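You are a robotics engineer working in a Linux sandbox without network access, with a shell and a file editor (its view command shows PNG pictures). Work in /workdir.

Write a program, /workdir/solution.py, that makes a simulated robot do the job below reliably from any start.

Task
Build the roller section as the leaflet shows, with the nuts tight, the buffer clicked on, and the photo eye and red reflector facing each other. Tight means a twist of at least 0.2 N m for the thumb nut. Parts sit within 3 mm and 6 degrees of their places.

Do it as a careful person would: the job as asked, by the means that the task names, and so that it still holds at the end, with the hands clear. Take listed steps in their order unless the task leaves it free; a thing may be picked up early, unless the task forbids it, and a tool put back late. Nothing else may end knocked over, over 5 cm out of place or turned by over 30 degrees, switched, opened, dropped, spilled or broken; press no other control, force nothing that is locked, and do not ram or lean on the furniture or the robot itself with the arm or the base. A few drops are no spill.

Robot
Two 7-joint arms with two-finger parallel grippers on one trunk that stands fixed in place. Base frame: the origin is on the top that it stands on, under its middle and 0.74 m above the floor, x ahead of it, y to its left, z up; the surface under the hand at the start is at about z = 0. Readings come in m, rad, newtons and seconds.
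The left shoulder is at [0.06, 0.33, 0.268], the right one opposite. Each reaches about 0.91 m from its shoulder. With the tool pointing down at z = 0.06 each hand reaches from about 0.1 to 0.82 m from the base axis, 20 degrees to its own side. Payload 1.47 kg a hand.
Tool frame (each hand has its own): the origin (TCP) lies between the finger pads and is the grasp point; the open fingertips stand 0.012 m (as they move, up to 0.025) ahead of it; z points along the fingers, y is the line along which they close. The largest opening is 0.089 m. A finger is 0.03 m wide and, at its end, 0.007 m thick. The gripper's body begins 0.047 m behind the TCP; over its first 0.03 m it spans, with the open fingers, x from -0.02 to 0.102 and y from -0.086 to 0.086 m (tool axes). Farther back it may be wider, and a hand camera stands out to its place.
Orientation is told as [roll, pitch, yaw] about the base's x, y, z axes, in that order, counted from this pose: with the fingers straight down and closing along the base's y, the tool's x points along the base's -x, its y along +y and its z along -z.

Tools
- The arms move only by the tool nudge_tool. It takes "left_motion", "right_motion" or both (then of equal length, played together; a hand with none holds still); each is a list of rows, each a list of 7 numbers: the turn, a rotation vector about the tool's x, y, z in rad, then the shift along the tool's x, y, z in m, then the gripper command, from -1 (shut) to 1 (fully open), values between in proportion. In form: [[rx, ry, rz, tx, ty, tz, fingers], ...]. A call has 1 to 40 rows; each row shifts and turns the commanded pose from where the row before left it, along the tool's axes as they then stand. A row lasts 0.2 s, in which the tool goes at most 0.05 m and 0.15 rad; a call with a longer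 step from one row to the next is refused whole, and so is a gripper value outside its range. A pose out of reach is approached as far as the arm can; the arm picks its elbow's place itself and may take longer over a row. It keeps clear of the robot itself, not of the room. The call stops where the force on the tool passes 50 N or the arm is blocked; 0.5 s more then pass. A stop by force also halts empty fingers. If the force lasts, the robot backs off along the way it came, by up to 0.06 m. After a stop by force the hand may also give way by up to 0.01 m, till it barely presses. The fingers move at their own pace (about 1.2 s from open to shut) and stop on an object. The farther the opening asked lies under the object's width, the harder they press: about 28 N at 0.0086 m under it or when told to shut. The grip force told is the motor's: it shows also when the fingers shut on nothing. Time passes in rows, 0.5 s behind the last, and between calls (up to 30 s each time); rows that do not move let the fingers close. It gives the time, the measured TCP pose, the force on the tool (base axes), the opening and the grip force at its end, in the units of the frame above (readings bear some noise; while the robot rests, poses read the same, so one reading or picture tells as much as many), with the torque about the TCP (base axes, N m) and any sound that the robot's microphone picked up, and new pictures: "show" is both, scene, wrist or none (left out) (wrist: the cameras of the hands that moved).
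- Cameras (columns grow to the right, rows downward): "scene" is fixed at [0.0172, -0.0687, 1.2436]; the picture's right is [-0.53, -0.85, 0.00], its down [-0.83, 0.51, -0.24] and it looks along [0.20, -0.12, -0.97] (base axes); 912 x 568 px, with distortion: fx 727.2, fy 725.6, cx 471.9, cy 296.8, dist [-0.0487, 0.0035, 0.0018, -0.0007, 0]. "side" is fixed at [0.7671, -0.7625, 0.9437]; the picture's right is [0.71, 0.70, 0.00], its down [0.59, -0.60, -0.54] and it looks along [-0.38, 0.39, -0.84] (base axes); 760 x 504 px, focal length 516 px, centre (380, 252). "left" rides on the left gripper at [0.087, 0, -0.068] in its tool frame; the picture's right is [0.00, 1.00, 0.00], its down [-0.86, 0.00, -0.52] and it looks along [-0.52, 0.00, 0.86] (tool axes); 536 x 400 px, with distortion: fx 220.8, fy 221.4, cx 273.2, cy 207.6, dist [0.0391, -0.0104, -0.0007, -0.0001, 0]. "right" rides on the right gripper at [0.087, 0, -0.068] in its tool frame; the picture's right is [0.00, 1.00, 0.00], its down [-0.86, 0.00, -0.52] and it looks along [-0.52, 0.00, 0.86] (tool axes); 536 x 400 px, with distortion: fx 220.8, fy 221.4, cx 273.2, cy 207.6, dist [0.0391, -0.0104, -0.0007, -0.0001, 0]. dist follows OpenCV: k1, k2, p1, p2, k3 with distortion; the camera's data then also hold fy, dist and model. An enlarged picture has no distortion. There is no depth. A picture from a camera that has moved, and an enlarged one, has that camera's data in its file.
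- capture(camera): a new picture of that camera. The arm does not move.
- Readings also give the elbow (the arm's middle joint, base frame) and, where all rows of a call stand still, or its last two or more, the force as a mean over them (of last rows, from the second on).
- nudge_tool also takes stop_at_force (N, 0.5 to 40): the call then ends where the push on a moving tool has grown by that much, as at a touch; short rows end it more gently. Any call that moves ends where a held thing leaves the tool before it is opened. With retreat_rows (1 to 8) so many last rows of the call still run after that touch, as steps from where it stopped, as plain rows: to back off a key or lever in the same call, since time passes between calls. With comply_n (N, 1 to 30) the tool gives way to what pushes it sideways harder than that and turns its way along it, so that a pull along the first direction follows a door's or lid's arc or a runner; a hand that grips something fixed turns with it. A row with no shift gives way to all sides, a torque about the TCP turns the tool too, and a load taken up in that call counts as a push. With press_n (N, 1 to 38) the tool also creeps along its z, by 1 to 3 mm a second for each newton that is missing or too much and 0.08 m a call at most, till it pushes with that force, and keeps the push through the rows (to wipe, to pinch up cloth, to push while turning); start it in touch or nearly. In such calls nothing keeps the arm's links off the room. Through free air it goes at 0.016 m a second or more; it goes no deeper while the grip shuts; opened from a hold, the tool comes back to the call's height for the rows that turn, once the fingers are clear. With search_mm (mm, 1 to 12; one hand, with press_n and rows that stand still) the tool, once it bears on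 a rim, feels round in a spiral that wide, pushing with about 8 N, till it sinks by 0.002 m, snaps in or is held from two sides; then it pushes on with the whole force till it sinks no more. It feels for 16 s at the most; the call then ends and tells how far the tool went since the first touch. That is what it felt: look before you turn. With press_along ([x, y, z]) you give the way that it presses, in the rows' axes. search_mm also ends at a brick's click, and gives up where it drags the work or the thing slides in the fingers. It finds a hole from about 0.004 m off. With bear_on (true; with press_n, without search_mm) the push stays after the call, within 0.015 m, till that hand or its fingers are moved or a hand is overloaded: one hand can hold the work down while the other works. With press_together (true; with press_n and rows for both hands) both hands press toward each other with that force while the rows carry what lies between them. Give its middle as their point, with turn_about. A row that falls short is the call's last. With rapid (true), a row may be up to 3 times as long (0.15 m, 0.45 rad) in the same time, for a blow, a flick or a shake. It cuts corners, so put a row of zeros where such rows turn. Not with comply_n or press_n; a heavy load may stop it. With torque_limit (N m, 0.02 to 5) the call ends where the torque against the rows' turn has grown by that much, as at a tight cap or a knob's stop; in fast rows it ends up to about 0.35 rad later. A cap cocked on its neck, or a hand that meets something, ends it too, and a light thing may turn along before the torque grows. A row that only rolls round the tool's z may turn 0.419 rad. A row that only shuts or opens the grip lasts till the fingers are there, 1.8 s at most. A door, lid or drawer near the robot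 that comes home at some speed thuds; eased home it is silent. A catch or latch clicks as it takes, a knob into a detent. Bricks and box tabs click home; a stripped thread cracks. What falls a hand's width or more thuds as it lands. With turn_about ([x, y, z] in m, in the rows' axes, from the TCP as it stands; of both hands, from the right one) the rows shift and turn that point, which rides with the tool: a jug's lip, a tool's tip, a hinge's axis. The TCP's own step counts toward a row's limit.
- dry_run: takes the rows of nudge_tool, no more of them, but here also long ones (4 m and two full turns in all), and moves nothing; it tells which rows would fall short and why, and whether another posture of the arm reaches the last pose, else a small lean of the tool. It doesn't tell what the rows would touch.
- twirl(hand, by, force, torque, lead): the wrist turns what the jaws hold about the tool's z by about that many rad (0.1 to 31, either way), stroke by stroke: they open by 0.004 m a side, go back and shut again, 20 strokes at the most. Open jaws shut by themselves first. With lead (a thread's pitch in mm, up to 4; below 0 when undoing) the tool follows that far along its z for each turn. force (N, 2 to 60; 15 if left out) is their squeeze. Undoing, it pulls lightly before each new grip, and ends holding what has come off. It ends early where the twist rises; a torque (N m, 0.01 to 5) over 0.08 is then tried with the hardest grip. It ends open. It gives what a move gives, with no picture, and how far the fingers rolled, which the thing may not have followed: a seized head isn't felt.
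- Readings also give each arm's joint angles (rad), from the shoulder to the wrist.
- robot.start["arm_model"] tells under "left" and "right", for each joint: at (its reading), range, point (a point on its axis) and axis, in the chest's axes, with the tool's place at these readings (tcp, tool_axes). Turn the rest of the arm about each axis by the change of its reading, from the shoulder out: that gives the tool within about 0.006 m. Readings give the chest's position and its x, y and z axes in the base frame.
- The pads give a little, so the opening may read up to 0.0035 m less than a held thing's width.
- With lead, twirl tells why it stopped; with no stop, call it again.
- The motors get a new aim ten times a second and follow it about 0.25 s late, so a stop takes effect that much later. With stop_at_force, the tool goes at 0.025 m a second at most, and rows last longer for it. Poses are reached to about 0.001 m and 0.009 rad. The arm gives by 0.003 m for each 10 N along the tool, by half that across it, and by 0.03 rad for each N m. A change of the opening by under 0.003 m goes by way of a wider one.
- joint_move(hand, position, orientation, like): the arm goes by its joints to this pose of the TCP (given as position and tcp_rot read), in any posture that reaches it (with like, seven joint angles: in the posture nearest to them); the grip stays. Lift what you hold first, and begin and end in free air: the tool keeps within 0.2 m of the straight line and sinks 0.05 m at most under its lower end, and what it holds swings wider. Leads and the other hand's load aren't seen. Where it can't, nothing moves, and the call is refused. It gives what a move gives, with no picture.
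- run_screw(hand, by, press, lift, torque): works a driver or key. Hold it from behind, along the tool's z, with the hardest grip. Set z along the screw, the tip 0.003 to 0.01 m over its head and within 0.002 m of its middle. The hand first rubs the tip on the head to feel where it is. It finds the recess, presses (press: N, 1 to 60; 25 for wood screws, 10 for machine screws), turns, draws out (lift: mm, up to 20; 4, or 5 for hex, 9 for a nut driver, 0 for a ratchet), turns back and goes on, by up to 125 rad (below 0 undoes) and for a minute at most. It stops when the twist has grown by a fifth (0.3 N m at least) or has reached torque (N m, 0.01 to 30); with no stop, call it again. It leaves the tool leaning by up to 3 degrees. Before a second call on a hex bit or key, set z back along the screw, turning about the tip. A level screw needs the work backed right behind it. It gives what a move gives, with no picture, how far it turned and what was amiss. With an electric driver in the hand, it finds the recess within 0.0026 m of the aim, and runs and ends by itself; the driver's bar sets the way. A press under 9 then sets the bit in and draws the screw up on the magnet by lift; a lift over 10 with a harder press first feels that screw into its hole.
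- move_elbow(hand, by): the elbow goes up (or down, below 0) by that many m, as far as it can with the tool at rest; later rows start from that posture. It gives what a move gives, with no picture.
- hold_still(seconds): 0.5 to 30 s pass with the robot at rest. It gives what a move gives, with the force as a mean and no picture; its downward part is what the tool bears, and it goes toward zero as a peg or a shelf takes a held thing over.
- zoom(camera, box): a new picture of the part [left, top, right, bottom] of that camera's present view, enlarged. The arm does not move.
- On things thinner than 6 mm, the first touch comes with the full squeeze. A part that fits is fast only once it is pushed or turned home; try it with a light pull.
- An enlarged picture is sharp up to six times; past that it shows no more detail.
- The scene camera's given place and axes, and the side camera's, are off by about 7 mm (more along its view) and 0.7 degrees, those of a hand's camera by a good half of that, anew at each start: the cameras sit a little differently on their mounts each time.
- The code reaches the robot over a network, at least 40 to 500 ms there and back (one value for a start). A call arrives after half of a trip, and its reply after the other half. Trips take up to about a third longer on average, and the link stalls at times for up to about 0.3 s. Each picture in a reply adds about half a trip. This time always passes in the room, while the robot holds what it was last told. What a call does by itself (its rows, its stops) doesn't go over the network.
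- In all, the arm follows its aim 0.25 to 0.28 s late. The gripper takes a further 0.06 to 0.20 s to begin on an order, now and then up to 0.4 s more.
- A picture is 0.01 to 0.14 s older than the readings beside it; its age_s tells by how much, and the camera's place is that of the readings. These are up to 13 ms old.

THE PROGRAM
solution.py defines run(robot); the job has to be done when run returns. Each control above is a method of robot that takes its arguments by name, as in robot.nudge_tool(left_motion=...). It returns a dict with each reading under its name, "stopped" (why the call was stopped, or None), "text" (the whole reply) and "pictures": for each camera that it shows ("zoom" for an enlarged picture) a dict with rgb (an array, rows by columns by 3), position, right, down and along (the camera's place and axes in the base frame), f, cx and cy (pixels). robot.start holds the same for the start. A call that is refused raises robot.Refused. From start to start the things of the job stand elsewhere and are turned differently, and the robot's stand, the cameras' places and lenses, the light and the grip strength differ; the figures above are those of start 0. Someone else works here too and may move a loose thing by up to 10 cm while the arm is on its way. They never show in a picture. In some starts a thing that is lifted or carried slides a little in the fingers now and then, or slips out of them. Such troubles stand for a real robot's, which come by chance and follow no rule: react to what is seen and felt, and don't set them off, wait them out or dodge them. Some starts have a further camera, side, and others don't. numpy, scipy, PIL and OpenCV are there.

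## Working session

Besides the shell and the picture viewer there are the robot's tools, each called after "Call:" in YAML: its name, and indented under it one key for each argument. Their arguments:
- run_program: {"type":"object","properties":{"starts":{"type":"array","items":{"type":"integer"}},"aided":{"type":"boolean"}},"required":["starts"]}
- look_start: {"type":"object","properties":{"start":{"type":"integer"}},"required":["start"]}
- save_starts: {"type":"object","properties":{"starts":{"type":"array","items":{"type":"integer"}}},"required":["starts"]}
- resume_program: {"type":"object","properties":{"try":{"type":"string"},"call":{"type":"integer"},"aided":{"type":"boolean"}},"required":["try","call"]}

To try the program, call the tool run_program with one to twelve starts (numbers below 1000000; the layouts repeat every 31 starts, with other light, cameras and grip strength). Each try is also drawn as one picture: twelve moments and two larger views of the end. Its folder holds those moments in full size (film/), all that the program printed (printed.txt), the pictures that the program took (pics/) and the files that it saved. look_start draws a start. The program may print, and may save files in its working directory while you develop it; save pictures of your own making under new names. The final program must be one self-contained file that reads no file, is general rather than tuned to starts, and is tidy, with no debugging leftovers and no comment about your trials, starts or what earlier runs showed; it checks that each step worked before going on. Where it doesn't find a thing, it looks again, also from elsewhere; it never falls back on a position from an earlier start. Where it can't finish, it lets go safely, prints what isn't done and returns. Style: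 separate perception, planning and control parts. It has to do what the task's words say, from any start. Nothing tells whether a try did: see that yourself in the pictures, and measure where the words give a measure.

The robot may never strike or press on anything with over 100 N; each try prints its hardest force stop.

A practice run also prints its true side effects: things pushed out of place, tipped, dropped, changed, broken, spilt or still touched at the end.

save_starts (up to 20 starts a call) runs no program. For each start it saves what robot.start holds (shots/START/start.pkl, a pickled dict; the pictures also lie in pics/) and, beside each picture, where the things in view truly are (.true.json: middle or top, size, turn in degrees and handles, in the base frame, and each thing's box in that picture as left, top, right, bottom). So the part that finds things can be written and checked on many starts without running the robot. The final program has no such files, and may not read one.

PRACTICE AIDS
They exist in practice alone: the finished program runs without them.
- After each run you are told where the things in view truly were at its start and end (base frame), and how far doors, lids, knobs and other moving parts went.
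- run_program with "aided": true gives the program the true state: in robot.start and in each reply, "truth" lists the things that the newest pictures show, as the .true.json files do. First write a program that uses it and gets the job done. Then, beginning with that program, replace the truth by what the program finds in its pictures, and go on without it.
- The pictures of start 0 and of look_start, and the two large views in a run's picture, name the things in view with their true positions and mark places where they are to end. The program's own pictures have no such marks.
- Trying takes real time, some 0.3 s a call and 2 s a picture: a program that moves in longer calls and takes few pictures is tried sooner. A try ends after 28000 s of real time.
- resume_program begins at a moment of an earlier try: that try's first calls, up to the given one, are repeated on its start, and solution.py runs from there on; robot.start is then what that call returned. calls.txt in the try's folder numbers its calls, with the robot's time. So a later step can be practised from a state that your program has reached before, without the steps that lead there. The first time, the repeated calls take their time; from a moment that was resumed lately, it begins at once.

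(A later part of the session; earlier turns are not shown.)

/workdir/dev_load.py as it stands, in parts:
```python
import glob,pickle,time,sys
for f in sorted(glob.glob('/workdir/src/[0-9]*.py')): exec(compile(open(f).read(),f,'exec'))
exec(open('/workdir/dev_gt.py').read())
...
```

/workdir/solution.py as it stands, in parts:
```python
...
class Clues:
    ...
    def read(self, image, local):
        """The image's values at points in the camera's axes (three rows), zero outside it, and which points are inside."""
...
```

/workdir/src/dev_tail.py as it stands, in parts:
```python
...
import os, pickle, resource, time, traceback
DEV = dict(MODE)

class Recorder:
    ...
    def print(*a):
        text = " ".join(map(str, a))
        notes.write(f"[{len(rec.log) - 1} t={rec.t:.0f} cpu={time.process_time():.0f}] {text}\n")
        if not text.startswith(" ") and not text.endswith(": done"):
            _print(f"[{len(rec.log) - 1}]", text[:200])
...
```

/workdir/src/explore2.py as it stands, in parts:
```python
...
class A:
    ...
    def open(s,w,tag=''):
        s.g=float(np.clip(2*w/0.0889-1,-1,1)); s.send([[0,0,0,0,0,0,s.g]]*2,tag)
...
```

```bash
cd /workdir; sed -n '179p' src/20_kit.py; sed -n '32p;109p' src/32_find.py; sed -n '113p' src/34_scene.py; sed -n '254p' src/40_plan.py; sed -n '162p' src/50_arm.py; sed -n '111p' src/60_build.py
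cat > mk <<'E'
#!/bin/sh
# ./mk            final build (diagnostic prints stripped);  ./mk "dict(...)"  development build
cd /workdir
python3 - "$1" <<'P'
import ast, glob, re, sys
text = "\n\n\n".join(open(f).read().strip("\n") for f in sorted(glob.glob("src/[0-9]*.py"))) + "\n"
if sys.argv[1]:
    text += open("src/dev_tail.py").read().replace("dict(MODE)", sys.argv[1])
else:
    text = re.sub(r'(?m)^ *print\("  .*\n', "", text)
ast.parse(text)
open("solution.py", "w").write(text)
print(text.count("\n"), "lines")
P
E
./mk; grep -c 'print(' solution.py; ./mk "dict()"
```

```text
            *steps(EYE, POST_TOP - 66, (POST_AT, -POST_SIDE, 77, 90)), *steps(REFLECTOR, POST_TOP - 66, (POST_AT, POST_SIDE, 77, -90)))
        chosen = np.flatnonzero(((unit(eye - shape.face_points) * shape.face_normals).sum(axis=1) > 0.5) & (shape.face_tints != ""))
                warp = dict(M=lens @ inverse(view.pose)[:3] @ plane, dsize=self.size, flags=cv2.INTER_LINEAR | cv2.WARP_INVERSE_MAP)
        return found.score > 0.5 and self.is_at(step, found.pose) and not (step.kind is RAIL and turned_over(found, views, others))
                grasp = LEANS.min() - 0.01 < lean + tip < LEANS.max() + 0.01 and grasp_on(kind, pose, closing, rest, lean, offset, rise)
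            self._play([[*(0.025 * torque * UP @ axes).tolist(), *(0.4 * MM * force @ axes).tolist(), self.grip]] + self._still(2))
        calibrate([plate] + [thing for thing in self.scene.loose if thing.score > 0.6 and thing.kind in (*LONG_PARTS, STOP)], views)
2650 lines
6
2811 lines
```

Call:
run_program:
  starts: [53,54,60,62,41,46,43,48]
  aided: true

```text
start 53: the program ran to its end; ended at 2776 s after 1100 calls; force stops 0; side effects: none; picture: runs/022_start53/film.png
truly, at the start (base frame, m): conveyor bed plate middle [0.443, -0.216, 0.046], turned -89.0 degrees; slotted side rail middle [0.367, -0.445, 0.018], turned 4.0 degrees; guide bar middle [0.337, -0.538, 0.009], turned 3.0 degrees; slotted side rail middle [0.355, -0.491, 0.018], turned 2.0 degrees; guide bar middle [0.279, -0.616, 0.009], turned 12.0 degrees; steel roller middle [0.232, 0.122, 0.022], turned -98.0 degrees; steel roller middle [0.324, 0.109, 0.022], turned -98.0 degrees; steel roller middle [0.462, 0.088, 0.022], turned -98.0 degrees; red rubber roller middle [0.37, 0.102, 0.022], turned -98.0 degrees; steel roller middle [0.278, 0.116, 0.022], turned -98.0 degrees; red rubber roller middle [0.416, 0.095, 0.022], turned -98.0 degrees; end stop middle [0.134, 0.2, 0.031], turned -85.0 degrees; post sleeve middle [0.227, -0.127, 0.028], turned 94.0 degrees; post sleeve middle [0.209, -0.362, 0.028], turned -127.0 degrees; photo eye middle [0.268, -0.289, 0.011], turned 157.0 degrees; reflector middle [0.178, -0.287, 0.011], turned -36.0 degrees
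truly, at the end (base frame, m): conveyor bed plate middle [0.443, -0.216, 0.046], turned -89.0 degrees; slotted side rail middle [0.513, -0.198, 0.028], turned 91.0 degrees; guide bar middle [0.513, -0.197, 0.055], turned 91.0 degrees; slotted side rail middle [0.373, -0.2, 0.028], turned 91.0 degrees; guide bar middle [0.373, -0.201, 0.055], turned 91.0 degrees; steel roller middle [0.44, -0.084, 0.038], turned -179.0 degrees; steel roller middle [0.444, -0.176, 0.038], turned -179.0 degrees; steel roller middle [0.444, -0.268, 0.038], turned -179.0 degrees; red rubber roller middle [0.442, -0.221, 0.038], turned -179.0 degrees; steel roller middle [0.44, -0.13, 0.038], turned -179.0 degrees; red rubber roller middle [0.444, -0.314, 0.038], turned -179.0 degrees; end stop middle [0.447, -0.382, 0.041], turned -89.0 degrees; post sleeve middle [0.541, -0.244, 0.038], turned -89.0 degrees; post sleeve middle [0.209, -0.362, 0.028], turned -127.0 degrees; photo eye middle [0.268, -0.289, 0.011], turned 157.0 degrees; reflector middle [0.178, -0.287, 0.011], turned -36.0 degrees
[39] stock lacking: ['roller rack'] weak: []
[50] side rail 1: the side rail has slipped out of the fingers
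[555] end stop: the end stop met something on its way down
[561] end stop: the end stop met something on its way down
[567] end stop: the end stop met something on its way down
[573] end stop: the end stop met something on its way down
[579] end stop: the end stop met something on its way down
[585] end stop: the end stop met something on its way down
[591] end stop: the end stop met something on its way down
[597] end stop: the end stop met something on its way down
[603] end stop: the end stop met something on its way down
[730] buffer: the buffer does not go into its place
[736] end stop: the buffer does not click onto it, so it is turned over
[991] end stop: the end stop met something on its way down
[1100] Giving up: call cap. Not done: post sleeve 2, photo eye, reflector
[1101] end; done 17 t 2776 cpu 138 MB 746

start 54: the program ran to its end; ended at 2049 s after 680 calls; force stops 0; side effects: none; picture: runs/022_start54/film.png
truly, at the start (base frame, m): conveyor bed plate middle [0.437, -0.193, 0.046], turned -93.0 degrees; slotted side rail middle [0.325, -0.458, 0.018], turned 0.0 degrees; guide bar middle [0.462, -0.576, 0.009], turned -165.0 degrees; slotted side rail middle [0.36, -0.493, 0.018], turned 0.0 degrees; guide bar middle [0.329, -0.716, 0.009], turned 14.0 degrees; steel roller middle [0.294, 0.103, 0.022], turned -86.0 degrees; steel roller middle [0.224, 0.349, 0.016], turned 140.0 degrees; steel roller middle [0.526, 0.121, 0.022], turned -86.0 degrees; red rubber roller middle [0.118, 0.034, 0.016], turned -91.0 degrees; steel roller middle [0.341, 0.107, 0.022], turned -86.0 degrees; red rubber roller middle [0.48, 0.117, 0.022], turned -86.0 degrees; end stop middle [0.147, 0.219, 0.031], turned -99.0 degrees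; post sleeve middle [0.266, -0.229, 0.028], turned 150.0 degrees; post sleeve middle [0.144, -0.405, 0.028], turned 153.0 degrees; photo eye middle [0.252, -0.112, 0.011], turned -26.0 degrees; reflector middle [0.193, -0.069, 0.011], turned -32.0 degrees
truly, at the end (base frame, m): conveyor bed plate middle [0.437, -0.193, 0.046], turned -94.0 degrees; slotted side rail middle [0.508, -0.18, 0.028], turned 87.0 degrees; guide bar middle [0.508, -0.181, 0.055], turned -94.0 degrees; slotted side rail middle [0.368, -0.171, 0.028], turned 87.0 degrees; guide bar middle [0.369, -0.171, 0.055], turned 87.0 degrees; steel roller middle [0.446, -0.061, 0.038], turned 176.0 degrees; steel roller middle [0.432, -0.244, 0.038], turned -3.0 degrees; steel roller middle [0.44, -0.152, 0.038], turned 176.0 degrees; red rubber roller middle [0.43, -0.29, 0.038], turned 177.0 degrees; steel roller middle [0.441, -0.106, 0.038], turned 177.0 degrees; red rubber roller middle [0.435, -0.198, 0.038], turned 177.0 degrees; end stop middle [0.426, -0.358, 0.041], turned 87.0 degrees; post sleeve middle [0.532, -0.229, 0.038], turned -3.0 degrees; post sleeve middle [0.338, -0.215, 0.038], turned 176.0 degrees; photo eye middle [0.345, -0.217, 0.077], turned -94.0 degrees; reflector middle [0.53, -0.227, 0.077], turned -93.0 degrees
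[43] stock lacking: [] weak: [('leaflet', 0.5)]
[680] end; done 20 t 2049 cpu 67 MB 745

start 60: the program ran to its end; ended at 2089 s after 768 calls; force stops 0; side effects: none; picture: runs/022_start60/film.png
truly, at the start (base frame, m): conveyor bed plate middle [0.443, -0.208, 0.046], turned -91.0 degrees; slotted side rail middle [0.278, -0.438, 0.018], turned 2.0 degrees; guide bar middle [0.36, -0.541, 0.009], turned 0.0 degrees; slotted side rail middle [0.288, -0.496, 0.018], turned -178.0 degrees; guide bar middle [0.262, -0.675, 0.009], turned 163.0 degrees; steel roller middle [0.329, 0.129, 0.022], turned -100.0 degrees; steel roller middle [0.42, 0.112, 0.022], turned -100.0 degrees; steel roller middle [0.464, 0.267, 0.016], turned 168.0 degrees; red rubber roller middle [0.466, 0.104, 0.022], turned -100.0 degrees; steel roller middle [0.374, 0.12, 0.022], turned -100.0 degrees; red rubber roller middle [0.512, 0.095, 0.022], turned -100.0 degrees; end stop middle [0.164, 0.182, 0.031], turned -109.0 degrees; post sleeve middle [0.264, -0.257, 0.028], turned 174.0 degrees; post sleeve middle [0.281, -0.096, 0.028], turned 18.0 degrees; photo eye middle [0.172, -0.272, 0.011], turned -143.0 degrees; reflector middle [0.177, -0.04, 0.011], turned -105.0 degrees
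truly, at the end (base frame, m): conveyor bed plate middle [0.443, -0.208, 0.046], turned -91.0 degrees; slotted side rail middle [0.373, -0.19, 0.028], turned 90.0 degrees; guide bar middle [0.512, -0.193, 0.055], turned 89.0 degrees; slotted side rail middle [0.513, -0.192, 0.028], turned -91.0 degrees; guide bar middle [0.373, -0.191, 0.055], turned -91.0 degrees; steel roller middle [0.445, -0.121, 0.038], turned -1.0 degrees; steel roller middle [0.441, -0.259, 0.038], turned 179.0 degrees; steel roller middle [0.443, -0.076, 0.038], turned 179.0 degrees; red rubber roller middle [0.441, -0.213, 0.038], turned 179.0 degrees; steel roller middle [0.442, -0.168, 0.038], turned -1.0 degrees; red rubber roller middle [0.442, -0.305, 0.038], turned 179.0 degrees; end stop middle [0.44, -0.374, 0.041], turned -91.0 degrees; post sleeve middle [0.344, -0.237, 0.038], turned 179.0 degrees; post sleeve middle [0.541, -0.239, 0.038], turned 0.0 degrees; photo eye middle [0.352, -0.237, 0.077], turned -91.0 degrees; reflector middle [0.536, -0.238, 0.077], turned -91.0 degrees
[41] stock lacking: [] weak: []
[96] steel roller in slot 1: the steel roller has slipped out of the fingers
[242] guide bar 1: the guide bar has slipped out of the fingers
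[301] guide bar 2: the guide bar has slipped out of the fingers
[474] thumb nut 3: the thumb nut has slipped out of the fingers
[768] end; done 20 t 2089 cpu 93 MB 758

start 62: the program ran to its end; ended at 1922 s after 624 calls; force stops 0; side effects: none; picture: runs/022_start62/film.png
truly, at the start (base frame, m): conveyor bed plate middle [0.433, -0.232, 0.046], turned -91.0 degrees; slotted side rail middle [0.397, -0.451, 0.018], turned -4.0 degrees; guide bar middle [0.387, -0.69, 0.009], turned -174.0 degrees; slotted side rail middle [0.355, -0.507, 0.018], turned -1.0 degrees; guide bar middle [0.255, -0.559, 0.009], turned -5.0 degrees; steel roller middle [0.245, 0.1, 0.022], turned -90.0 degrees; steel roller middle [0.192, -0.03, 0.016], turned 11.0 degrees; steel roller middle [0.477, 0.1, 0.022], turned -90.0 degrees; red rubber roller middle [0.384, 0.1, 0.022], turned -90.0 degrees; steel roller middle [0.291, 0.1, 0.022], turned -90.0 degrees; red rubber roller middle [0.476, 0.288, 0.016], turned 127.0 degrees; end stop middle [0.339, 0.222, 0.031], turned -79.0 degrees; post sleeve middle [0.28, -0.175, 0.028], turned 162.0 degrees; post sleeve middle [0.221, -0.255, 0.028], turned -124.0 degrees; photo eye middle [0.091, -0.143, 0.011], turned -177.0 degrees; reflector middle [0.282, -0.24, 0.011], turned 117.0 degrees
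truly, at the end (base frame, m): conveyor bed plate middle [0.433, -0.232, 0.046], turned -91.0 degrees; slotted side rail middle [0.362, -0.214, 0.028], turned 89.0 degrees; guide bar middle [0.362, -0.214, 0.055], turned -91.0 degrees; slotted side rail middle [0.504, -0.216, 0.028], turned 89.0 degrees; guide bar middle [0.503, -0.217, 0.055], turned 89.0 degrees; steel roller middle [0.432, -0.192, 0.038], turned 179.0 degrees; steel roller middle [0.433, -0.145, 0.038], turned -1.0 degrees; steel roller middle [0.432, -0.099, 0.038], turned 179.0 degrees; red rubber roller middle [0.432, -0.237, 0.038], turned 179.0 degrees; steel roller middle [0.43, -0.284, 0.038], turned 179.0 degrees; red rubber roller middle [0.43, -0.33, 0.038], turned -1.0 degrees; end stop middle [0.431, -0.399, 0.041], turned -91.0 degrees; post sleeve middle [0.53, -0.262, 0.038], turned -1.0 degrees; post sleeve middle [0.334, -0.26, 0.038], turned -1.0 degrees; photo eye middle [0.342, -0.26, 0.077], turned -91.0 degrees; reflector middle [0.527, -0.262, 0.077], turned -91.0 degrees
[43] stock lacking: [] weak: []
[624] end; done 20 t 1922 cpu 69 MB 761

start 41: the program ran to its end; ended at 2049 s after 772 calls; force stops 0; side effects: none; picture: runs/022_start41/film.png
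truly, at the start (base frame, m): conveyor bed plate middle [0.44, -0.094, 0.046], turned -90.0 degrees; slotted side rail middle [0.368, -0.336, 0.018], turned -4.0 degrees; guide bar middle [0.364, -0.44, 0.009], turned 176.0 degrees; slotted side rail middle [0.4, -0.39, 0.018], turned 2.0 degrees; guide bar middle [0.472, -0.516, 0.009], turned -12.0 degrees; steel roller middle [0.229, 0.217, 0.022], turned -100.0 degrees; steel roller middle [0.321, 0.201, 0.022], turned -100.0 degrees; steel roller middle [0.37, 0.403, 0.016], turned -154.0 degrees; red rubber roller middle [0.112, 0.117, 0.016], turned -110.0 degrees; steel roller middle [0.275, 0.209, 0.022], turned -100.0 degrees; red rubber roller middle [0.413, 0.186, 0.022], turned -100.0 degrees; end stop middle [0.272, 0.326, 0.031], turned -90.0 degrees; post sleeve middle [0.22, -0.133, 0.028], turned 150.0 degrees; post sleeve middle [0.217, -0.217, 0.028], turned 104.0 degrees; photo eye middle [0.169, -0.332, 0.011], turned -104.0 degrees; reflector middle [0.099, -0.192, 0.011], turned 96.0 degrees
truly, at the end (base frame, m): conveyor bed plate middle [0.44, -0.094, 0.046], turned -90.0 degrees; slotted side rail middle [0.51, -0.076, 0.028], turned 90.0 degrees; guide bar middle [0.37, -0.078, 0.055], turned -90.0 degrees; slotted side rail middle [0.37, -0.078, 0.028], turned 91.0 degrees; guide bar middle [0.51, -0.078, 0.055], turned -90.0 degrees; steel roller middle [0.44, -0.146, 0.038], turned -179.0 degrees; steel roller middle [0.439, -0.007, 0.038], turned 1.0 degrees; steel roller middle [0.438, 0.039, 0.038], turned -179.0 degrees; red rubber roller middle [0.44, -0.1, 0.038], turned -179.0 degrees; steel roller middle [0.439, -0.054, 0.038], turned -179.0 degrees; red rubber roller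 middle [0.441, -0.192, 0.038], turned -179.0 degrees; end stop middle [0.441, -0.26, 0.041], turned 91.0 degrees; post sleeve middle [0.537, -0.122, 0.038], turned 0.0 degrees; post sleeve middle [0.342, -0.123, 0.038], turned 90.0 degrees; photo eye middle [0.349, -0.124, 0.077], turned -90.0 degrees; reflector middle [0.535, -0.123, 0.077], turned -90.0 degrees
[43] stock lacking: [] weak: []
[209] guide bar 1: the guide bar has slipped out of the fingers
[270] guide bar 1: the fingers met something above the guide bar
[407] thumb nut 3: the thumb nut has slipped out of the fingers
[622] post sleeve 2: the left arm did not get where it should (it fell short)
[772] The hand could not be put away: the right arm did not get where it should (it fell short)
[772] end; done 20 t 2049 cpu 100 MB 768

start 46: the program ran to its end; ended at 2094 s after 664 calls; force stops 0; side effects: none; picture: runs/022_start46/film.png
truly, at the start (base frame, m): conveyor bed plate middle [0.429, -0.231, 0.046], turned -93.0 degrees; slotted side rail middle [0.335, -0.447, 0.018], turned -1.0 degrees; guide bar middle [0.387, -0.58, 0.009], turned 5.0 degrees; slotted side rail middle [0.305, -0.707, 0.018], turned 24.0 degrees; guide bar middle [0.37, -0.502, 0.009], turned 1.0 degrees; steel roller middle [0.145, 0.111, 0.016], turned 119.0 degrees; steel roller middle [0.351, 0.096, 0.022], turned -86.0 degrees; steel roller middle [0.49, 0.105, 0.022], turned -86.0 degrees; red rubber roller middle [0.421, 0.268, 0.016], turned 164.0 degrees; steel roller middle [0.305, 0.093, 0.022], turned -86.0 degrees; red rubber roller middle [0.444, 0.102, 0.022], turned -86.0 degrees; end stop middle [0.257, 0.23, 0.031], turned -91.0 degrees; post sleeve middle [0.279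, -0.255, 0.028], turned -110.0 degrees; post sleeve middle [0.209, -0.29, 0.028], turned -110.0 degrees; photo eye middle [0.207, -0.203, 0.011], turned 29.0 degrees; reflector middle [0.073, -0.087, 0.011], turned 131.0 degrees
truly, at the end (base frame, m): conveyor bed plate middle [0.429, -0.231, 0.046], turned -93.0 degrees; slotted side rail middle [0.501, -0.219, 0.028], turned 87.0 degrees; guide bar middle [0.361, -0.21, 0.055], turned 87.0 degrees; slotted side rail middle [0.36, -0.21, 0.028], turned 87.0 degrees; guide bar middle [0.5, -0.218, 0.055], turned 87.0 degrees; steel roller middle [0.435, -0.1, 0.038], turned -3.0 degrees; steel roller middle [0.43, -0.191, 0.038], turned 177.0 degrees; steel roller middle [0.425, -0.283, 0.038], turned 177.0 degrees; red rubber roller middle [0.429, -0.237, 0.038], turned 177.0 degrees; steel roller middle [0.434, -0.145, 0.038], turned 177.0 degrees; red rubber roller middle [0.422, -0.329, 0.038], turned 176.0 degrees; end stop middle [0.419, -0.397, 0.041], turned -93.0 degrees; post sleeve middle [0.525, -0.265, 0.038], turned -93.0 degrees; post sleeve middle [0.33, -0.254, 0.038], turned 176.0 degrees; photo eye middle [0.337, -0.255, 0.077], turned -93.0 degrees; reflector middle [0.521, -0.266, 0.077], turned -93.0 degrees
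[43] stock lacking: [] weak: []
[373] thumb nut 4: the thumb nut has slipped out of the fingers
[664] end; done 20 t 2094 cpu 83 MB 744

start 43: the program ran to its end; ended at 2184 s after 829 calls; force stops 0; side effects: none; picture: runs/022_start43/film.png
truly, at the start (base frame, m): conveyor bed plate middle [0.426, -0.229, 0.046], turned 91.0 degrees; slotted side rail middle [0.45, -0.456, 0.018], turned 0.0 degrees; guide bar middle [0.102, -0.515, 0.009], turned -156.0 degrees; slotted side rail middle [0.502, -0.694, 0.018], turned -10.0 degrees; guide bar middle [0.294, -0.629, 0.009], turned 179.0 degrees; steel roller middle [0.258, 0.118, 0.022], turned -89.0 degrees; steel roller middle [0.351, 0.121, 0.022], turned -89.0 degrees; steel roller middle [0.454, 0.295, 0.016], turned -108.0 degrees; red rubber roller middle [0.397, 0.122, 0.022], turned -89.0 degrees; steel roller middle [0.304, 0.12, 0.022], turned -89.0 degrees; red rubber roller middle [0.098, 0.19, 0.016], turned -113.0 degrees; end stop middle [0.351, 0.246, 0.031], turned -62.0 degrees; post sleeve middle [0.247, -0.148, 0.028], turned -153.0 degrees; post sleeve middle [0.118, -0.187, 0.028], turned 77.0 degrees; photo eye middle [0.136, -0.071, 0.011], turned 155.0 degrees; reflector middle [0.224, -0.367, 0.011], turned 39.0 degrees
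truly, at the end (base frame, m): conveyor bed plate middle [0.425, -0.229, 0.046], turned 91.0 degrees; slotted side rail middle [0.495, -0.245, 0.028], turned -89.0 degrees; guide bar middle [0.495, -0.244, 0.055], turned -89.0 degrees; slotted side rail middle [0.355, -0.247, 0.028], turned -89.0 degrees; guide bar middle [0.355, -0.245, 0.055], turned -89.0 degrees; steel roller middle [0.427, -0.362, 0.038], turned -179.0 degrees; steel roller middle [0.425, -0.27, 0.038], turned -179.0 degrees; steel roller middle [0.422, -0.177, 0.038], turned -179.0 degrees; red rubber roller middle [0.425, -0.223, 0.038], turned -179.0 degrees; steel roller middle [0.427, -0.316, 0.038], turned -179.0 degrees; red rubber roller middle [0.423, -0.131, 0.038], turned -179.0 degrees; end stop middle [0.422, -0.063, 0.041], turned -89.0 degrees; post sleeve middle [0.327, -0.201, 0.038], turned -89.0 degrees; post sleeve middle [0.523, -0.198, 0.038], turned 1.0 degrees; photo eye middle [0.515, -0.198, 0.077], turned 91.0 degrees; reflector middle [0.331, -0.2, 0.077], turned 91.0 degrees
[41] stock lacking: [] weak: []
[162] red roller in slot 4: the red roller has slipped out of the fingers
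[251] red roller in slot 6: the right arm did not get where it should (stopped in row 2 (left hand): the arm was blocked (arm near the other arm); the commanded pose is now the measured one)
[295] red roller in slot 6: the red roller has slipped out of the fingers
[571] a reflector is no longer where it was
[590] a reflector is no longer where it was
[609] a reflector is no longer where it was
[628] a reflector is no longer where it was
[647] a reflector is no longer where it was
[666] a reflector is no longer where it was
[685] a reflector is no longer where it was
[704] a reflector is no longer where it was
[731] post sleeve 2: the post sleeve has slipped out of the fingers
[829] end; done 20 t 2184 cpu 187 MB 727

start 48: the program ran to its end; ended at 1632 s after 568 calls; force stops 0; side effects: none; picture: runs/022_start48/film.png
truly, at the start (base frame, m): conveyor bed plate middle [0.44, -0.092, 0.046], turned -95.0 degrees; slotted side rail middle [0.363, -0.329, 0.018], turned -9.0 degrees; guide bar middle [0.374, -0.449, 0.009], turned 0.0 degrees; slotted side rail middle [0.324, -0.395, 0.018], turned 2.0 degrees; guide bar middle [0.275, -0.547, 0.009], turned -1.0 degrees; steel roller middle [0.274, 0.195, 0.022], turned -85.0 degrees; steel roller middle [0.366, 0.203, 0.022], turned -85.0 degrees; steel roller middle [0.505, 0.215, 0.022], turned -85.0 degrees; red rubber roller middle [0.413, 0.207, 0.022], turned -85.0 degrees; steel roller middle [0.32, 0.199, 0.022], turned -85.0 degrees; red rubber roller middle [0.459, 0.211, 0.022], turned -85.0 degrees; end stop middle [0.271, 0.381, 0.031], turned -88.0 degrees; post sleeve middle [0.26, -0.173, 0.028], turned 105.0 degrees; post sleeve middle [0.202, -0.24, 0.028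], turned 74.0 degrees; photo eye middle [0.249, -0.012, 0.011], turned -169.0 degrees; reflector middle [0.094, 0.189, 0.011], turned 32.0 degrees
truly, at the end (base frame, m): conveyor bed plate middle [0.44, -0.092, 0.046], turned -95.0 degrees; slotted side rail middle [0.511, -0.081, 0.028], turned 85.0 degrees; guide bar middle [0.511, -0.081, 0.055], turned 85.0 degrees; slotted side rail middle [0.372, -0.069, 0.028], turned 85.0 degrees; guide bar middle [0.372, -0.069, 0.055], turned 85.0 degrees; steel roller middle [0.453, 0.04, 0.038], turned 175.0 degrees; steel roller middle [0.443, -0.052, 0.038], turned 175.0 degrees; steel roller middle [0.434, -0.143, 0.038], turned -5.0 degrees; red rubber roller middle [0.44, -0.098, 0.038], turned 175.0 degrees; steel roller middle [0.448, -0.006, 0.038], turned 175.0 degrees; red rubber roller middle [0.431, -0.19, 0.038], turned -5.0 degrees; end stop middle [0.425, -0.258, 0.041], turned 85.0 degrees; post sleeve middle [0.535, -0.13, 0.038], turned 176.0 degrees; post sleeve middle [0.339, -0.114, 0.038], turned 85.0 degrees; photo eye middle [0.348, -0.114, 0.077], turned -95.0 degrees; reflector middle [0.532, -0.13, 0.077], turned -95.0 degrees
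[43] stock lacking: [] weak: [('roller rack', 0.42)]
[568] end; done 20 t 1632 cpu 65 MB 767
```

```bash
cd /workdir; awk -F'[][ ]' '$2>=525' runs/022_start53/notes.txt | grep -v "eased\|  plate" | cut -c1-170 | head -70; ./tr 022_start53 540 562 | cut -c1-190
```

```text
[543 t=1649 cpu=69]   found end stop [(0.81, False, [320.0, 104.0, 7.0], [-0.0, 1.0, 0.0]), (0.79, False, [320.0, 104.0, 7.0], [-0.0, 1.0, 0.0])]
[548 t=1658 cpu=71]   near end stop 1.04 [np.float64(1.0)] [-0.3  0.4]
[552 t=1667 cpu=71]  picked end stop left detour cost 7.5 lean 55 at [0.32  0.105 0.007] width 84.2
[555 t=1680 cpu=71] end stop: the end stop met something on its way down
[561 t=1693 cpu=71] end stop: the end stop met something on its way down
[567 t=1706 cpu=71] end stop: the end stop met something on its way down
[573 t=1719 cpu=71] end stop: the end stop met something on its way down
[579 t=1732 cpu=72] end stop: the end stop met something on its way down
[585 t=1746 cpu=72] end stop: the end stop met something on its way down
[591 t=1760 cpu=72] end stop: the end stop met something on its way down
[597 t=1774 cpu=73] end stop: the end stop met something on its way down
[603 t=1788 cpu=73] end stop: the end stop met something on its way down
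[623 t=1830 cpu=76]   found end stop [(0.87, False, [260.0, 109.0, 31.0], [0.0, 0.0, 1.0]), (0.87, False, [260.0, 109.0, 31.0], [0.0, 0.0, 1.0])]
[629 t=1848 cpu=76]   near end stop 0.99 [np.float64(1.0)] [ 0.2 -0. ]
[633 t=1856 cpu=76]  picked end stop right final cost 0.1 lean 0 at [0.26  0.109 0.031] width 14.0
[635 t=1860 cpu=76]   in hand end stop 0.98 0.1 -0.3 -0.3
[640 t=1868 cpu=76]   seat end stop 0.2 0.2 aside 0.9 [-0.9 -0.3] 
[643 t=1872 cpu=76]   verify 1.05 [-0.5 -0.4  0.2] -0.1
[643 t=1872 cpu=76] end stop: done
[649 t=1885 cpu=77]   near buffer 0.86 [np.float64(1.0)] [-0.4  0.3]
[654 t=1895 cpu=77]  picked buffer left detour cost 0.1 lean 0 at [0.488 0.281 0.01 ] width 25.0
[665 t=1927 cpu=78]   near buffer 0.83 [np.float64(1.0)] [-0.7  0.4]
[670 t=1936 cpu=78]  picked buffer right final cost 0.1 lean 0 at [0.2   0.001 0.01 ] width 24.9
[672 t=1941 cpu=78]   in hand buffer 0.66 -0.5 1.9 2.9
[684 t=1975 cpu=79]   seat buffer 1.8 2.4 aside 7.8 [-7.6 -1.6] 
[686 t=1977 cpu=79]   in hand buffer 0.67 -0.5 0.6 2.3
[693 t=1988 cpu=79]   seat buffer 1.2 1.2 aside 1.0 [-1.   0.1] 
[695 t=1990 cpu=80]   in hand buffer 0.66 -1.2 0.3 1.7
[705 t=2005 cpu=80]   seat buffer 0.6 0.6 aside 1.1 [1.1 0.4] 
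[707 t=2007 cpu=80]   in hand buffer 0.68 -1.2 -0.7 1.7
[718 t=2023 cpu=80]   seat buffer -0.1 -0.1 aside 1.4 [-1.3  0.1] 
[720 t=2025 cpu=80]   in hand buffer 0.69 -1.6 -1.3 2.0
[729 t=2038 cpu=80]   seat buffer -0.8 -0.8 aside 4.1 [-3.9 -0.8] 
[730 t=2040 cpu=80] buffer: the buffer does not go into its place
[736 t=2056 cpu=80] end stop: the buffer does not click onto it, so it is turned over
[748 t=2080 cpu=85]   found buffer [(0.81, False, [140.0, 38.0, 10.0], [0.0, 0.0, 1.0]), (0.84, False, [140.0, 39.0, 10.0], [0.0, 0.0, 1.0])]
[753 t=2088 cpu=85]   near end stop 1.06 [np.float64(1.0)] [-0.2  0.4]
[760 t=2101 cpu=85]  picked end stop right handover cost 3.3 lean 0 at [ 0.446 -0.382  0.041] width 14.3
[762 t=2105 cpu=85]   in hand end stop 0.87 -1.6 0.6 -1.0
[790 t=2168 cpu=90]   found end stop [(0.96, True, [340.0, 60.0, 53.0], [-0.0, 0.0, 1.0]), (0.96, True, [340.0, 60.0, 54.0], [-0.0, 0.0, 1.0])]
[795 t=2177 cpu=91]   near end stop 1.02 [np.float64(1.0)] [-0.1 -0.1]
[799 t=2185 cpu=91]  picked end stop left detour cost 0.0 lean 0 at [0.34  0.06  0.054] width 13.9
[816 t=2220 cpu=95]   found end stop [(0.91, True, [341.0, 60.0, 53.0], [0.0, 0.0, 1.0]), (0.98, True, [340.0, 60.0, 54.0], [0.0, -0.0, 1.0])]
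[821 t=2229 cpu=96]   near end stop 1.03 [np.float64(1.0)] [ 0.2 -0.2]
[827 t=2240 cpu=96]  picked end stop left detour cost 0.0 lean 0 at [0.34  0.06  0.054] width 14.1
[844 t=2274 cpu=100]   found end stop [(0.93, True, [341.0, 58.0, 53.0], [0.0, 0.0, 1.0]), (1.0, True, [341.0, 58.0, 54.0], [0.0, -0.0, 1.0])]
[849 t=2282 cpu=100]   near end stop 1.02 [np.float64(1.0)] [ 0.2 -0.2]
[854 t=2292 cpu=100]  picked end stop left detour cost 0.0 lean 0 at [0.34  0.058 0.054] width 14.2
[871 t=2327 cpu=105]   found end stop [(0.94, True, [342.0, 57.0, 54.0], [0.0, 0.0, 1.0]), (0.94, True, [341.0, 57.0, 54.0], [0.0, -0.0, 1.0])]
[876 t=2336 cpu=106]   near end stop 1.03 [np.float64(1.0)] [-0.2 -0.3]
[882 t=2347 cpu=106]  picked end stop left detour cost 0.0 lean 0 at [0.341 0.057 0.054] width 14.0
[899 t=2382 cpu=111]   found end stop [(0.93, True, [339.0, 59.0, 54.0], [0.0, 0.0, 1.0]), (0.97, True, [339.0, 59.0, 54.0], [0.0, -0.0, 1.0])]
[904 t=2391 cpu=112]   near end stop 1.02 [np.float64(1.0)] [-0.3 -0.3]
[908 t=2400 cpu=112]  picked end stop left detour cost 0.0 lean 0 at [0.339 0.059 0.054] width 14.1
[925 t=2435 cpu=117]   found end stop [(0.92, True, [340.0, 60.0, 54.0], [0.0, -0.0, 1.0]), (0.92, True, [339.0, 60.0, 54.0], [0.0, -0.0, 1.0])]
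[930 t=2444 cpu=117]   near end stop 1.02 [np.float64(1.0)] [-0.1 -0.4]
[935 t=2453 cpu=117]  picked end stop left detour cost 0.0 lean 0 at [0.339 0.06  0.054] width 13.9
[952 t=2488 cpu=122]   found end stop [(0.98, True, [340.0, 61.0, 54.0], [0.0, -0.0, 1.0]), (0.96, True, [339.0, 60.0, 54.0], [0.0, -0.0, 1.0])]
[957 t=2496 cpu=122]   near end stop 1.02 [np.float64(1.0)] [-0.1 -0.2]
[961 t=2504 cpu=122]  picked end stop left detour cost 0.0 lean 0 at [0.339 0.06  0.054] width 14.1
[978 t=2539 cpu=126]   found end stop [(0.92, True, [339.0, 60.0, 54.0], [-0.0, 0.0, 1.0]), (0.97, True, [339.0, 60.0, 54.0], [0.0, -0.0, 1.0])]
[983 t=2548 cpu=127]   near end stop 1.03 [np.float64(1.0)] [-0.1  0.1]
[988 t=2558 cpu=127]  picked end stop left detour cost 0.0 lean 0 at [0.338 0.06  0.054] width 14.0
[991 t=2565 cpu=127] end stop: the end stop met something on its way down
[1011 t=2604 cpu=132]   found end stop [(0.86, True, [299.0, 117.0, 35.0], [-0.07, 0.09, 0.99]), (0.94, True, [300.0, 117.0, 35.0], [-0.07, 0.1, 0.99])]
[1017 t=2623 cpu=133]   near end stop 0.96 [np.float64(1.0)] [0.2 0.3]
[1022 t=2633 cpu=133]  picked end stop right detour cost 0.3 lean 5 at [0.299 0.117 0.035] width 14.1
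[1039 t=2670 cpu=135]   found end stop [(0.93, False, [221.0, 1.0, 31.0], [0.0, 0.0, 1.0]), (0.95, False, [221.0, 2.0, 31.0], [-0.0, -0.0, 1.0])]
[1044 t=2677 cpu=136]   near end stop 1.03 [np.float64(1.0)] [-0.4 -0. ]
[1049 t=2686 cpu=136]  picked end stop right final cost 0.0 lean 0 at [0.221 0.001 0.031] width 14.0
540 nudge l 14r d[0.0 -2.5 -1.9] g89  -> t1645 [319.7 106.4 172.8] [0.001 0.005 2.429] F[0.0 -0.2 -0.2] T[-0.01 -0.02 -0.02] o88.7
541 zoom l 
542 nudge l 14r d[2.0 0.2 2.8] g89  -> t1649 [320.6 103.6 170.0] [0.000 0.004 1.030] F[0.0 -0.4 0.0] T[0.00 -0.01 0.00] o88.7
543 zoom l 
    # found end stop [(0.81, False, [320.0, 104.0, 7.0], [-0.0, 1.0, 0.0]), (0.79, False, [320.0, 104.0, 7.0], [-0.0, 1.0, 0.0])]
544 dry_r l 14r d[52.1 29.8 158.6] g89  every row is in reach
545 nudge l 10r d[-75.3 22.3 -33.9] g89  -> t1656 [328.8 191.2 170.9] [-0.003 0.958 1.472] F[0.3 -0.3 0.5] T[-0.03 -0.02 0.00] o88.7
546 zoom l 
547 nudge l 5r d[-25.7 0.5 117.6] g89  -> t1658 [319.8 110.3 82.4] [-0.002 0.960 1.472] F[-0.1 -0.4 -0.2] T[-0.02 0.03 -0.03] o88.7
548 zoom l 
    # near end stop 1.04 [np.float64(1.0)] [-0.3  0.4]
549 nudge l 4r d[-23.0 -0.6 16.0] g89 stop_at_force=6 -> t1660 [320.8 109.7 53.1] [-0.003 0.960 1.472] F[0.8 -0.5 -0.2] T[0.01 -0.06 -0.03] o88.7
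550 nudge l 5r d[-25.5 0.5 17.2] g89 stop_at_force=6 -> t1663 [320.6 111.1 23.0] [-0.003 0.960 1.472] F[-0.5 0.3 -0.3] T[-0.01 0.01 -0.01] o88.7
551 nudge l 2r d[0.0 0.0 0.0] g0  -> t1665 [320.2 111.3 23.0] [-0.004 0.960 1.473] F[-1.1 0.2 0.4] T[-0.02 0.00 0.01] o84.2
552 nudge l 8r d[74.1 -0.5 -150.5] g0  -> t1667 [329.4 190.6 169.8] [0.009 0.960 1.482] F[0.2 1.0 -0.7] T[0.02 -0.01 -0.01] o84.2
    # picked end stop left detour cost 7.5 lean 55 at [0.32  0.105 0.007] width 84.2
553 nudge l 26r d[102.3 14.9 25.5] g0  -> t1673 [350.9 69.3 170.4] [0.004 -0.607 2.351] F[0.8 -0.6 -1.4] T[-0.01 -0.01 -0.03] o84.2
554 nudge l 11r d[-4.1 0.1 92.8] g0 stop_at_force=10 -> t1678 [309.9 108.7 95.8] [0.004 -0.607 2.351] F[-1.2 0.3 -1.4] T[-0.03 -0.02 0.04] o84.2
555 nudge l 8r d[37.5 -1.1 53.2] g0 stop_at_force=4 -> t1680 [310.1 110.2 64.0] [0.005 -0.614 2.358] F[0.1 -0.6 -0.9] T[-0.04 -0.01 0.01] o84.2 STOP stopped in row 5 (left hand): the force o
    # end stop: the end stop met something on its way down
556 nudge l 7r d[-13.2 0.9 -120.4] g0  -> t1682 [355.2 68.1 171.2] [0.006 -0.613 2.358] F[-0.6 -0.4 -1.0] T[-0.02 0.00 -0.01] o84.2
557 nudge l 3r d[-1.8 2.3 2.8] g0  -> t1683 [350.1 69.3 169.9] [-0.005 -0.614 2.357] F[0.4 0.5 -0.8] T[-0.02 -0.03 0.02] o84.2
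558 dry_r l 5r d[22.0 127.7 146.7] g0  every row is in reach
559 nudge l 6r d[0.3 128.2 -0.6] g0  -> t1686 [246.1 -9.2 170.6] [-0.003 -0.612 1.964] F[0.0 -0.1 -0.7] T[-0.02 -0.04 0.03] o84.2
560 nudge l 11r d[-5.6 -2.3 94.1] g0 stop_at_force=10 -> t1690 [226.3 49.4 95.5] [-0.003 -0.612 1.964] F[-0.4 0.1 -0.7] T[0.00 -0.04 -0.02] o84.2
561 nudge l 8r d[39.7 1.8 51.3] g0 stop_at_force=4 -> t1693 [225.9 44.8 64.0] [-0.003 -0.612 1.964] F[-0.3 0.4 1.4] T[0.02 -0.05 0.02] o84.2 STOP stopped in row 5 (left hand): the force on t
    # end stop: the end stop met something on its way down
562 nudge l 7r d[-14.8 -0.7 -119.1] g0  -> t1695 [246.5 -8.3 170.0] [-0.003 -0.612 1.964] F[-0.6 -0.2 -1.0] T[-0.02 -0.02 0.01] o84.2
```

```bash
cd /workdir; sed -n '1,260p' src/32_find.py
```

```text
def snap(shape, guess, views, blockers, distance, angle, keep=1, axes=np.eye(3)):
    """The poses in which edges best run along the outline, from a grid of shifts along the first two of the axes
    and turns about the third."""
    step = max(1.2 * MM, distance / 7)
    steps = np.arange(-np.ceil(distance / step), np.ceil(distance / step) + 1) * step
    shifts = np.array(list(itertools.product(steps, steps))) @ axes[:, :2].T
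    arm = np.linalg.norm(shape.corners @ guess[:3, :3].T @ axes[:, :2], axis=1).max()
    angles = np.linspace(-angle, angle, 2 * int(np.ceil(angle * arm / (2 * step))) + 1)
    poses, totals, lines, drawn_at = [], [], [], np.inf
    for yaw in angles:
        pose = nudged(guess, np.array([0, 0, 0, 0, 0, yaw]), axes)
        if abs(yaw - drawn_at) > 0.3:
            lines, drawn_at = outlines(shape, pose, views, blockers, 2, 90), yaw
        total = np.zeros(len(shifts))
        for line in lines:
            grain = sample(line.view.grain(round(step / line.view.pixel_size(pose[:3, 3]))),
                           line.view.project(moved(pose, line.points) + shifts[:, None]), cv2.BORDER_CONSTANT)
            total += (grain * doubled(line.project(pose)[1])).sum(axis=2) @ line.weights
        poses.append(pose)
        totals.append(total / max(sum(line.weights.sum() for line in lines), 1.0))
    totals = np.reshape(totals, (len(angles), len(steps), len(steps)))
    peaks = np.flatnonzero(totals == maximum_filter(totals, 3, mode="nearest"))
    peaks = peaks[np.argsort(-totals.ravel()[peaks])[:keep]]
    return [shift(*shifts[peak % len(shifts)]) @ poses[peak // len(shifts)] for peak in peaks]


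def colour_support(shape, pose, views, blockers):
    """How well the faces that the views show have their colours."""
    found = {}
    for view in views:
        eye = moved(inverse(pose), view.eye)
        chosen = np.flatnonzero(((unit(eye - shape.face_points) * shape.face_normals).sum(axis=1) > 0.5) & (shape.face_tints != ""))
        chosen = chosen[::max(1, len(chosen) // 200)]
        chosen = chosen[~shape.hides(shape.face_points[chosen], eye, -0.2 * MM)]
        chosen = chosen[view.sees(moved(pose, shape.face_points[chosen]), blockers)]
        for tint in set(shape.face_tints[chosen]):
            points = moved(pose, shape.face_points[chosen[shape.face_tints[chosen] == tint]])
            found.setdefault(tint, []).extend(view.tint(tint, points))
    if not found:
        return 0.0
    return float(np.average([np.mean(values) for values in found.values()], weights=[len(v) ** 0.5 for v in found.values()]))


def edge_support(pose, lines):
    """The share of the outlines that lies on edges; the views that show the most and the clearest count the most."""
    if not lines:
        return 0.0
    supports = np.array([line.support(pose) for line in lines])
    return float(np.average(supports, weights=np.array([line.share for line in lines]) ** 2 * (supports + 0.2)))


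def judged(kind, pose, lines, blockers):
    """The thing in this pose, scored from 0 to 1 by its edges, its colours and how much of it is seen."""
    colours = colour_support(kind.shape, pose, [line.view for line in lines], blockers) if kind.tint else 1.0
    seen = sum(line.share for line in lines) / kind.enough
    return Thing(kind, pose, edge_support(pose, lines) / kind.clarity * min(1.0, colours / 0.75) * min(1.0, seen))


def surest(things):
    return max(things, key=lambda thing: thing.score)


def refined(kind, guess, views, blockers, distance=6 * MM, angle=0.06, keep=1):
    """The best of the resting poses round a guess."""
    return surest(judged(kind, *fit(kind.shape, pose, views, blockers, reaches=(2.5, 1.5, 1)), blockers)
                  for pose in snap(kind.shape, guess, views, blockers, distance, angle, keep))


class Map:
    """A grid on a level plane, onto which pictures are thrown."""

    def __init__(self, low, high, cell=3 * MM):
        self.low, self.high, self.cell = np.array(low), np.array(high), cell
        self.size = tuple(int(n) for n in (self.high - self.low) / cell)

    def around(self, point, distance):
        """The part of the map near a point."""
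        point = np.clip(point[:2], self.low, self.high)
        return Map(np.maximum(self.low, point - distance), np.minimum(self.high, point + distance), self.cell)

    def cells(self, points):
        """The row and the column of each point's cell."""
        cells = np.clip(np.round((points[..., :2] - self.low) / self.cell), 0, np.array(self.size) - 1).astype(int)
        return cells[..., 1], cells[..., 0]

    def relief(self, things):
        """How high the things reach over each cell. Studs and posts are too thin to count."""
        spots = self.low + self.cell * np.indices(self.size[::-1])[::-1].reshape(2, -1).T
        heights = np.zeros(len(spots), np.float32)
        for solid in (solid.placed(thing.pose) for thing in things for solid in thing.kind.shape.solids):
            near = ((spots > solid.points[:, :2].min(axis=0)) & (spots < solid.points[:, :2].max(axis=0))).all(axis=1)
            rise, room = solid.planes[:, 2], -(spots[near] @ solid.planes[:, :2].T + solid.planes[:, 3])
            top = np.where(rise >= 0, room / np.maximum(rise, 1e-9), np.inf).min(axis=1)
            bottom = np.where(rise < 0, room / np.minimum(rise, -1e-9), -np.inf).max(axis=1)
            heights[near] = np.maximum(heights[near], np.where(top >= bottom, top, 0.0))
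        return cv2.erode(heights.reshape(self.size[::-1]), np.ones((3, 3), np.uint8))

    def evidence(self, views, known, tint, heights):
        """From -1 where the views don't show the colour to 1 where they do at all of these heights; 0 where they show
        nothing but the known things."""
        totals = np.zeros((len(heights), *self.size[::-1]), np.float32)
        weights = np.full_like(totals, 0.05)
        for view in views:
            mask = unexplained(view, known)
            shown = (2 * view.tint(tint) - 1) * mask
            lens = np.column_stack([np.eye(3)[:, :2] * view.focal, [*(view.centre + view.camera.skew * view.focal), 1]])
            for height, total, weight in zip(heights, totals, weights):
                plane = np.array([[self.cell, 0, self.low[0]], [0, self.cell, self.low[1]], [0, 0, height], [0, 0, 1]])
                warp = dict(M=lens @ inverse(view.pose)[:3] @ plane, dsize=self.size, flags=cv2.INTER_LINEAR | cv2.WARP_INVERSE_MAP)
                total += cv2.warpPerspective(shown, **warp)
                weight += cv2.warpPerspective(mask, **warp)
        return (totals / weights).min(axis=0)

    def free_space(self, points):
        """How far each cell is from the nearest of the points, as seen from above."""
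        cells = np.round((points[:, :2] - self.low) / self.cell).astype(int)
        cells = cells[((cells >= 0) & (cells < self.size)).all(axis=1)]
        empty = np.ones(self.size[::-1], np.uint8)
        empty[cells[:, 1], cells[:, 0]] = 0
        empty = cv2.morphologyEx(empty, cv2.MORPH_OPEN, np.ones((11, 11), np.uint8))
        return cv2.distanceTransform(empty, cv2.DIST_L2, 5) * np.float32(self.cell)

    def stencil(self, polygons, yaw):
        """Positive over the turned polygons and negative just round them."""
        half = int(max(np.linalg.norm(polygon, axis=1).max() for polygon in polygons) / self.cell) + 5
        inside = np.zeros((2 * half + 1, 2 * half + 1), np.uint8)
        for polygon in polygons:
            corners = (polygon @ turn(z=yaw)[:2, :2].T / self.cell + half) * 16
            cv2.fillConvexPoly(inside, cv2.convexHull(corners.astype(np.int32)), 1, shift=4)
        around = cv2.dilate(inside, np.ones((7, 7), np.uint8)) - cv2.dilate(inside, np.ones((3, 3), np.uint8))
        return (inside / inside.sum() - around / around.sum()).astype(np.float32) / 2

    def matches(self, evidence, polygons, period):
        """Yields places and turns at which the polygons fit the evidence, the best first."""
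        arm = max(np.linalg.norm(polygon, axis=1).max() for polygon in polygons)
        yaws = np.linspace(0, period, int(np.ceil(period * arm / (3 * self.cell))), endpoint=False)
        best, best_yaw = np.zeros_like(evidence), np.zeros_like(evidence)
        for yaw in yaws:
            response = cv2.filter2D(evidence, -1, self.stencil(polygons, yaw), borderType=cv2.BORDER_CONSTANT)
            best_yaw[response > best] = yaw
            best = np.maximum(best, response)
        while best.max() > 0.18:
            row, column = np.unravel_index(best.argmax(), best.shape)
            cv2.circle(best, (int(column), int(row)), int(max(4, min(0.25 * arm, 0.02) / self.cell)), 0.0, -1)
            yield flat_pose(*(self.low + self.cell * np.array([column, row])), best_yaw[row, column])


WITHIN_REACH = Map((-0.1, -0.95), (0.85, 0.95))


def cover(image, view, solids, pose, value):
    """Paints over what these solids take up in a view."""
    for solid in solids:
        corners = moved(pose, solid.points)
        if (moved(inverse(view.pose), corners)[:, 2] > 0.01).any():
            cv2.fillConvexPoly(image, cv2.convexHull(np.clip(view.project(corners), -2e4, 2e4).astype(np.int32)), value)


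def unexplained(view, things):
    """1 where a picture shows neither the robot nor one of these things."""
    mask = np.ones(view.size[::-1], np.float32)
    for shape, pose in [(view.fingers, view.tool), (STAND, np.eye(4))] + [(t.kind.shape, t.pose) for t in things]:
        cover(mask, view, shape.solids, pose, 0.0)
    return mask


def laid(kind, attitude, level=0.0):
    """The pose of a part that rests in this attitude on a level above the origin."""
    return shift(z=level - moved(attitude, kind.shape.corners)[:, 2].min()) @ attitude


def ground_levels(kind, position, known):
    """The levels on which a part might rest at this position."""
    levels = [0.0, RACK_LEVEL] if kind in ROLLERS and not any(thing.kind is RACK for thing in known) else [0.0]
    for thing in known:
        local, shape = moved(inverse(thing.pose), position)[:2], thing.kind.shape
        if (local > shape.low[:2]).all() and (local < shape.high[:2]).all():
            if thing.kind is PLATE:
                levels = [PLATE_TOP * MM]
            elif thing.kind is RACK and kind in ROLLERS:
                levels = [RACK_LEVEL]
    return levels


def grounded(kind, seed, attitude, views, known, distance, angle, keep=1):
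    """The best pose near a spot of the map for a part that rests there in this attitude."""
    thing = surest(refined(kind, seed @ laid(kind, attitude, level), views, known, distance, angle, keep)
                   for level in ground_levels(kind, seed[:3, 3], known))
    return best_of_lookalikes(thing, views, known) if thing.score > 0.15 else thing


def colour_gains(thing, rivals, views, blockers):
    """From -1 to 1, how much better each rival pose fits the part's colour, where the two silhouettes differ."""
    kind = thing.kind
    tinted = [solid for solid in kind.shape.solids if solid.tint == kind.tint]
    gains, areas = np.zeros(len(rivals)), np.full(len(rivals), 100.0)
    for view in views:
        if view.frames(view.project(moved(thing.pose, kind.shape.skin[::10]))).any():
            own, *others = silhouettes = np.zeros((1 + len(rivals), *view.size[::-1]), np.float32)
            for silhouette, pose in zip(silhouettes, (thing.pose, *rivals)):
                cover(silhouette, view, tinted, pose, 1.0)
            changes = (others - own) * unexplained(view, blockers)
            changes *= [cv2.erode(np.abs(change), np.ones((5, 5), np.uint8)) for change in changes]
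            gains += (changes * (2 * view.tint(kind.tint) - 1)).sum(axis=(1, 2))
            areas += np.abs(changes).sum(axis=(1, 2))
    return gains / areas


def slid_along(thing, views, blockers, distance=25 * MM):
    """A long part's sides look the same all along it, but its colour tells where it ends. Gives the pose this far along
    its axis, either way, that fits the colour clearly better, or None."""
    if thing.kind not in (*LONG_PARTS, RED_ROLLER):
        return None
    rivals = [thing.pose @ shift(way * distance) for way in (1, -1)]
    gains = colour_gains(thing, rivals, views, blockers)
    return rivals[gains.argmax()] if gains.max() > 0.4 else None


def best_of_lookalikes(thing, views, blockers):
    """A slotted thing looks much the same one slot further on, and a cube of a part when turned, so these are tried too."""
    kind, middle = thing.kind, moved(thing.pose, thing.kind.shape.middle)
    if kind is RAIL:
        for _ in range(3):
            pose = slid_along(thing, views, blockers, SLOT_PITCH)
            if pose is None:
                break
            thing = replace(refined(kind, pose, views, blockers, 4 * MM, 0.0), askew=thing.askew)
        return thing
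    if kind is RACK:
        poses = [thing.pose @ shift(way * SLOT_PITCH) for way in (1, -1)]
    elif kind in (EYE, REFLECTOR) and not thing.askew:
        poses = [shift(*middle) @ spin @ shift(*-middle) @ thing.pose for spin in spins(4)[1:]]
    else:
        return thing
    best = surest([thing] + [refined(kind, pose, views, blockers, 4 * MM, 0.0) for pose in poses])
    return best_of_lookalikes(best, views, blockers) if best is not thing and kind is RACK else best


def spot_under(pose):
    return flat_pose(*pose[:2, 3], yaw_of(pose))


def find_parts(kind, views, known, count, area, attitudes=(np.eye(4),)):
    """Up to this many parts of a kind that are not among the known things, the surest first."""
    opaque = [thing for thing in known if thing.kind is not RACK]
    rivals = [thing for thing in known if thing.kind not in (RACK, PLATE)] if kind is not RACK else []
    found = []
    for attitude in attitudes:
        tint, solids = ("shiny", HIGHLIGHT) if kind is STEEL_ROLLER else (kind.tint, kind.shape.solids)
        tinted = [moved(laid(kind, attitude), solid.points) for solid in solids if solid.tint == tint]
        low, high = np.percentile(np.vstack(tinted)[:, 2], [0, 100])
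        evidence = area.evidence(views, opaque, tint, [low + share * (high - low) for share in (0.4, 0.8)])
        period = 2 * np.pi / (kind.spin if abs(attitude[2, 2]) > 0.9 else 1)
        if kind.shape.radius > 0.035:
            turning = min(0.25, 0.018 / kind.shape.radius), 3 if kind is STEEL_ROLLER else 1
        else:
            turning = (0.0, 1) if period < 1 else (period / 2, 4)
        seeds = list(itertools.islice(area.matches(evidence, [points[:, :2] for points in tinted], period), 3 * count + 3))
        sure = []
        while seeds and len(sure) < count:
```

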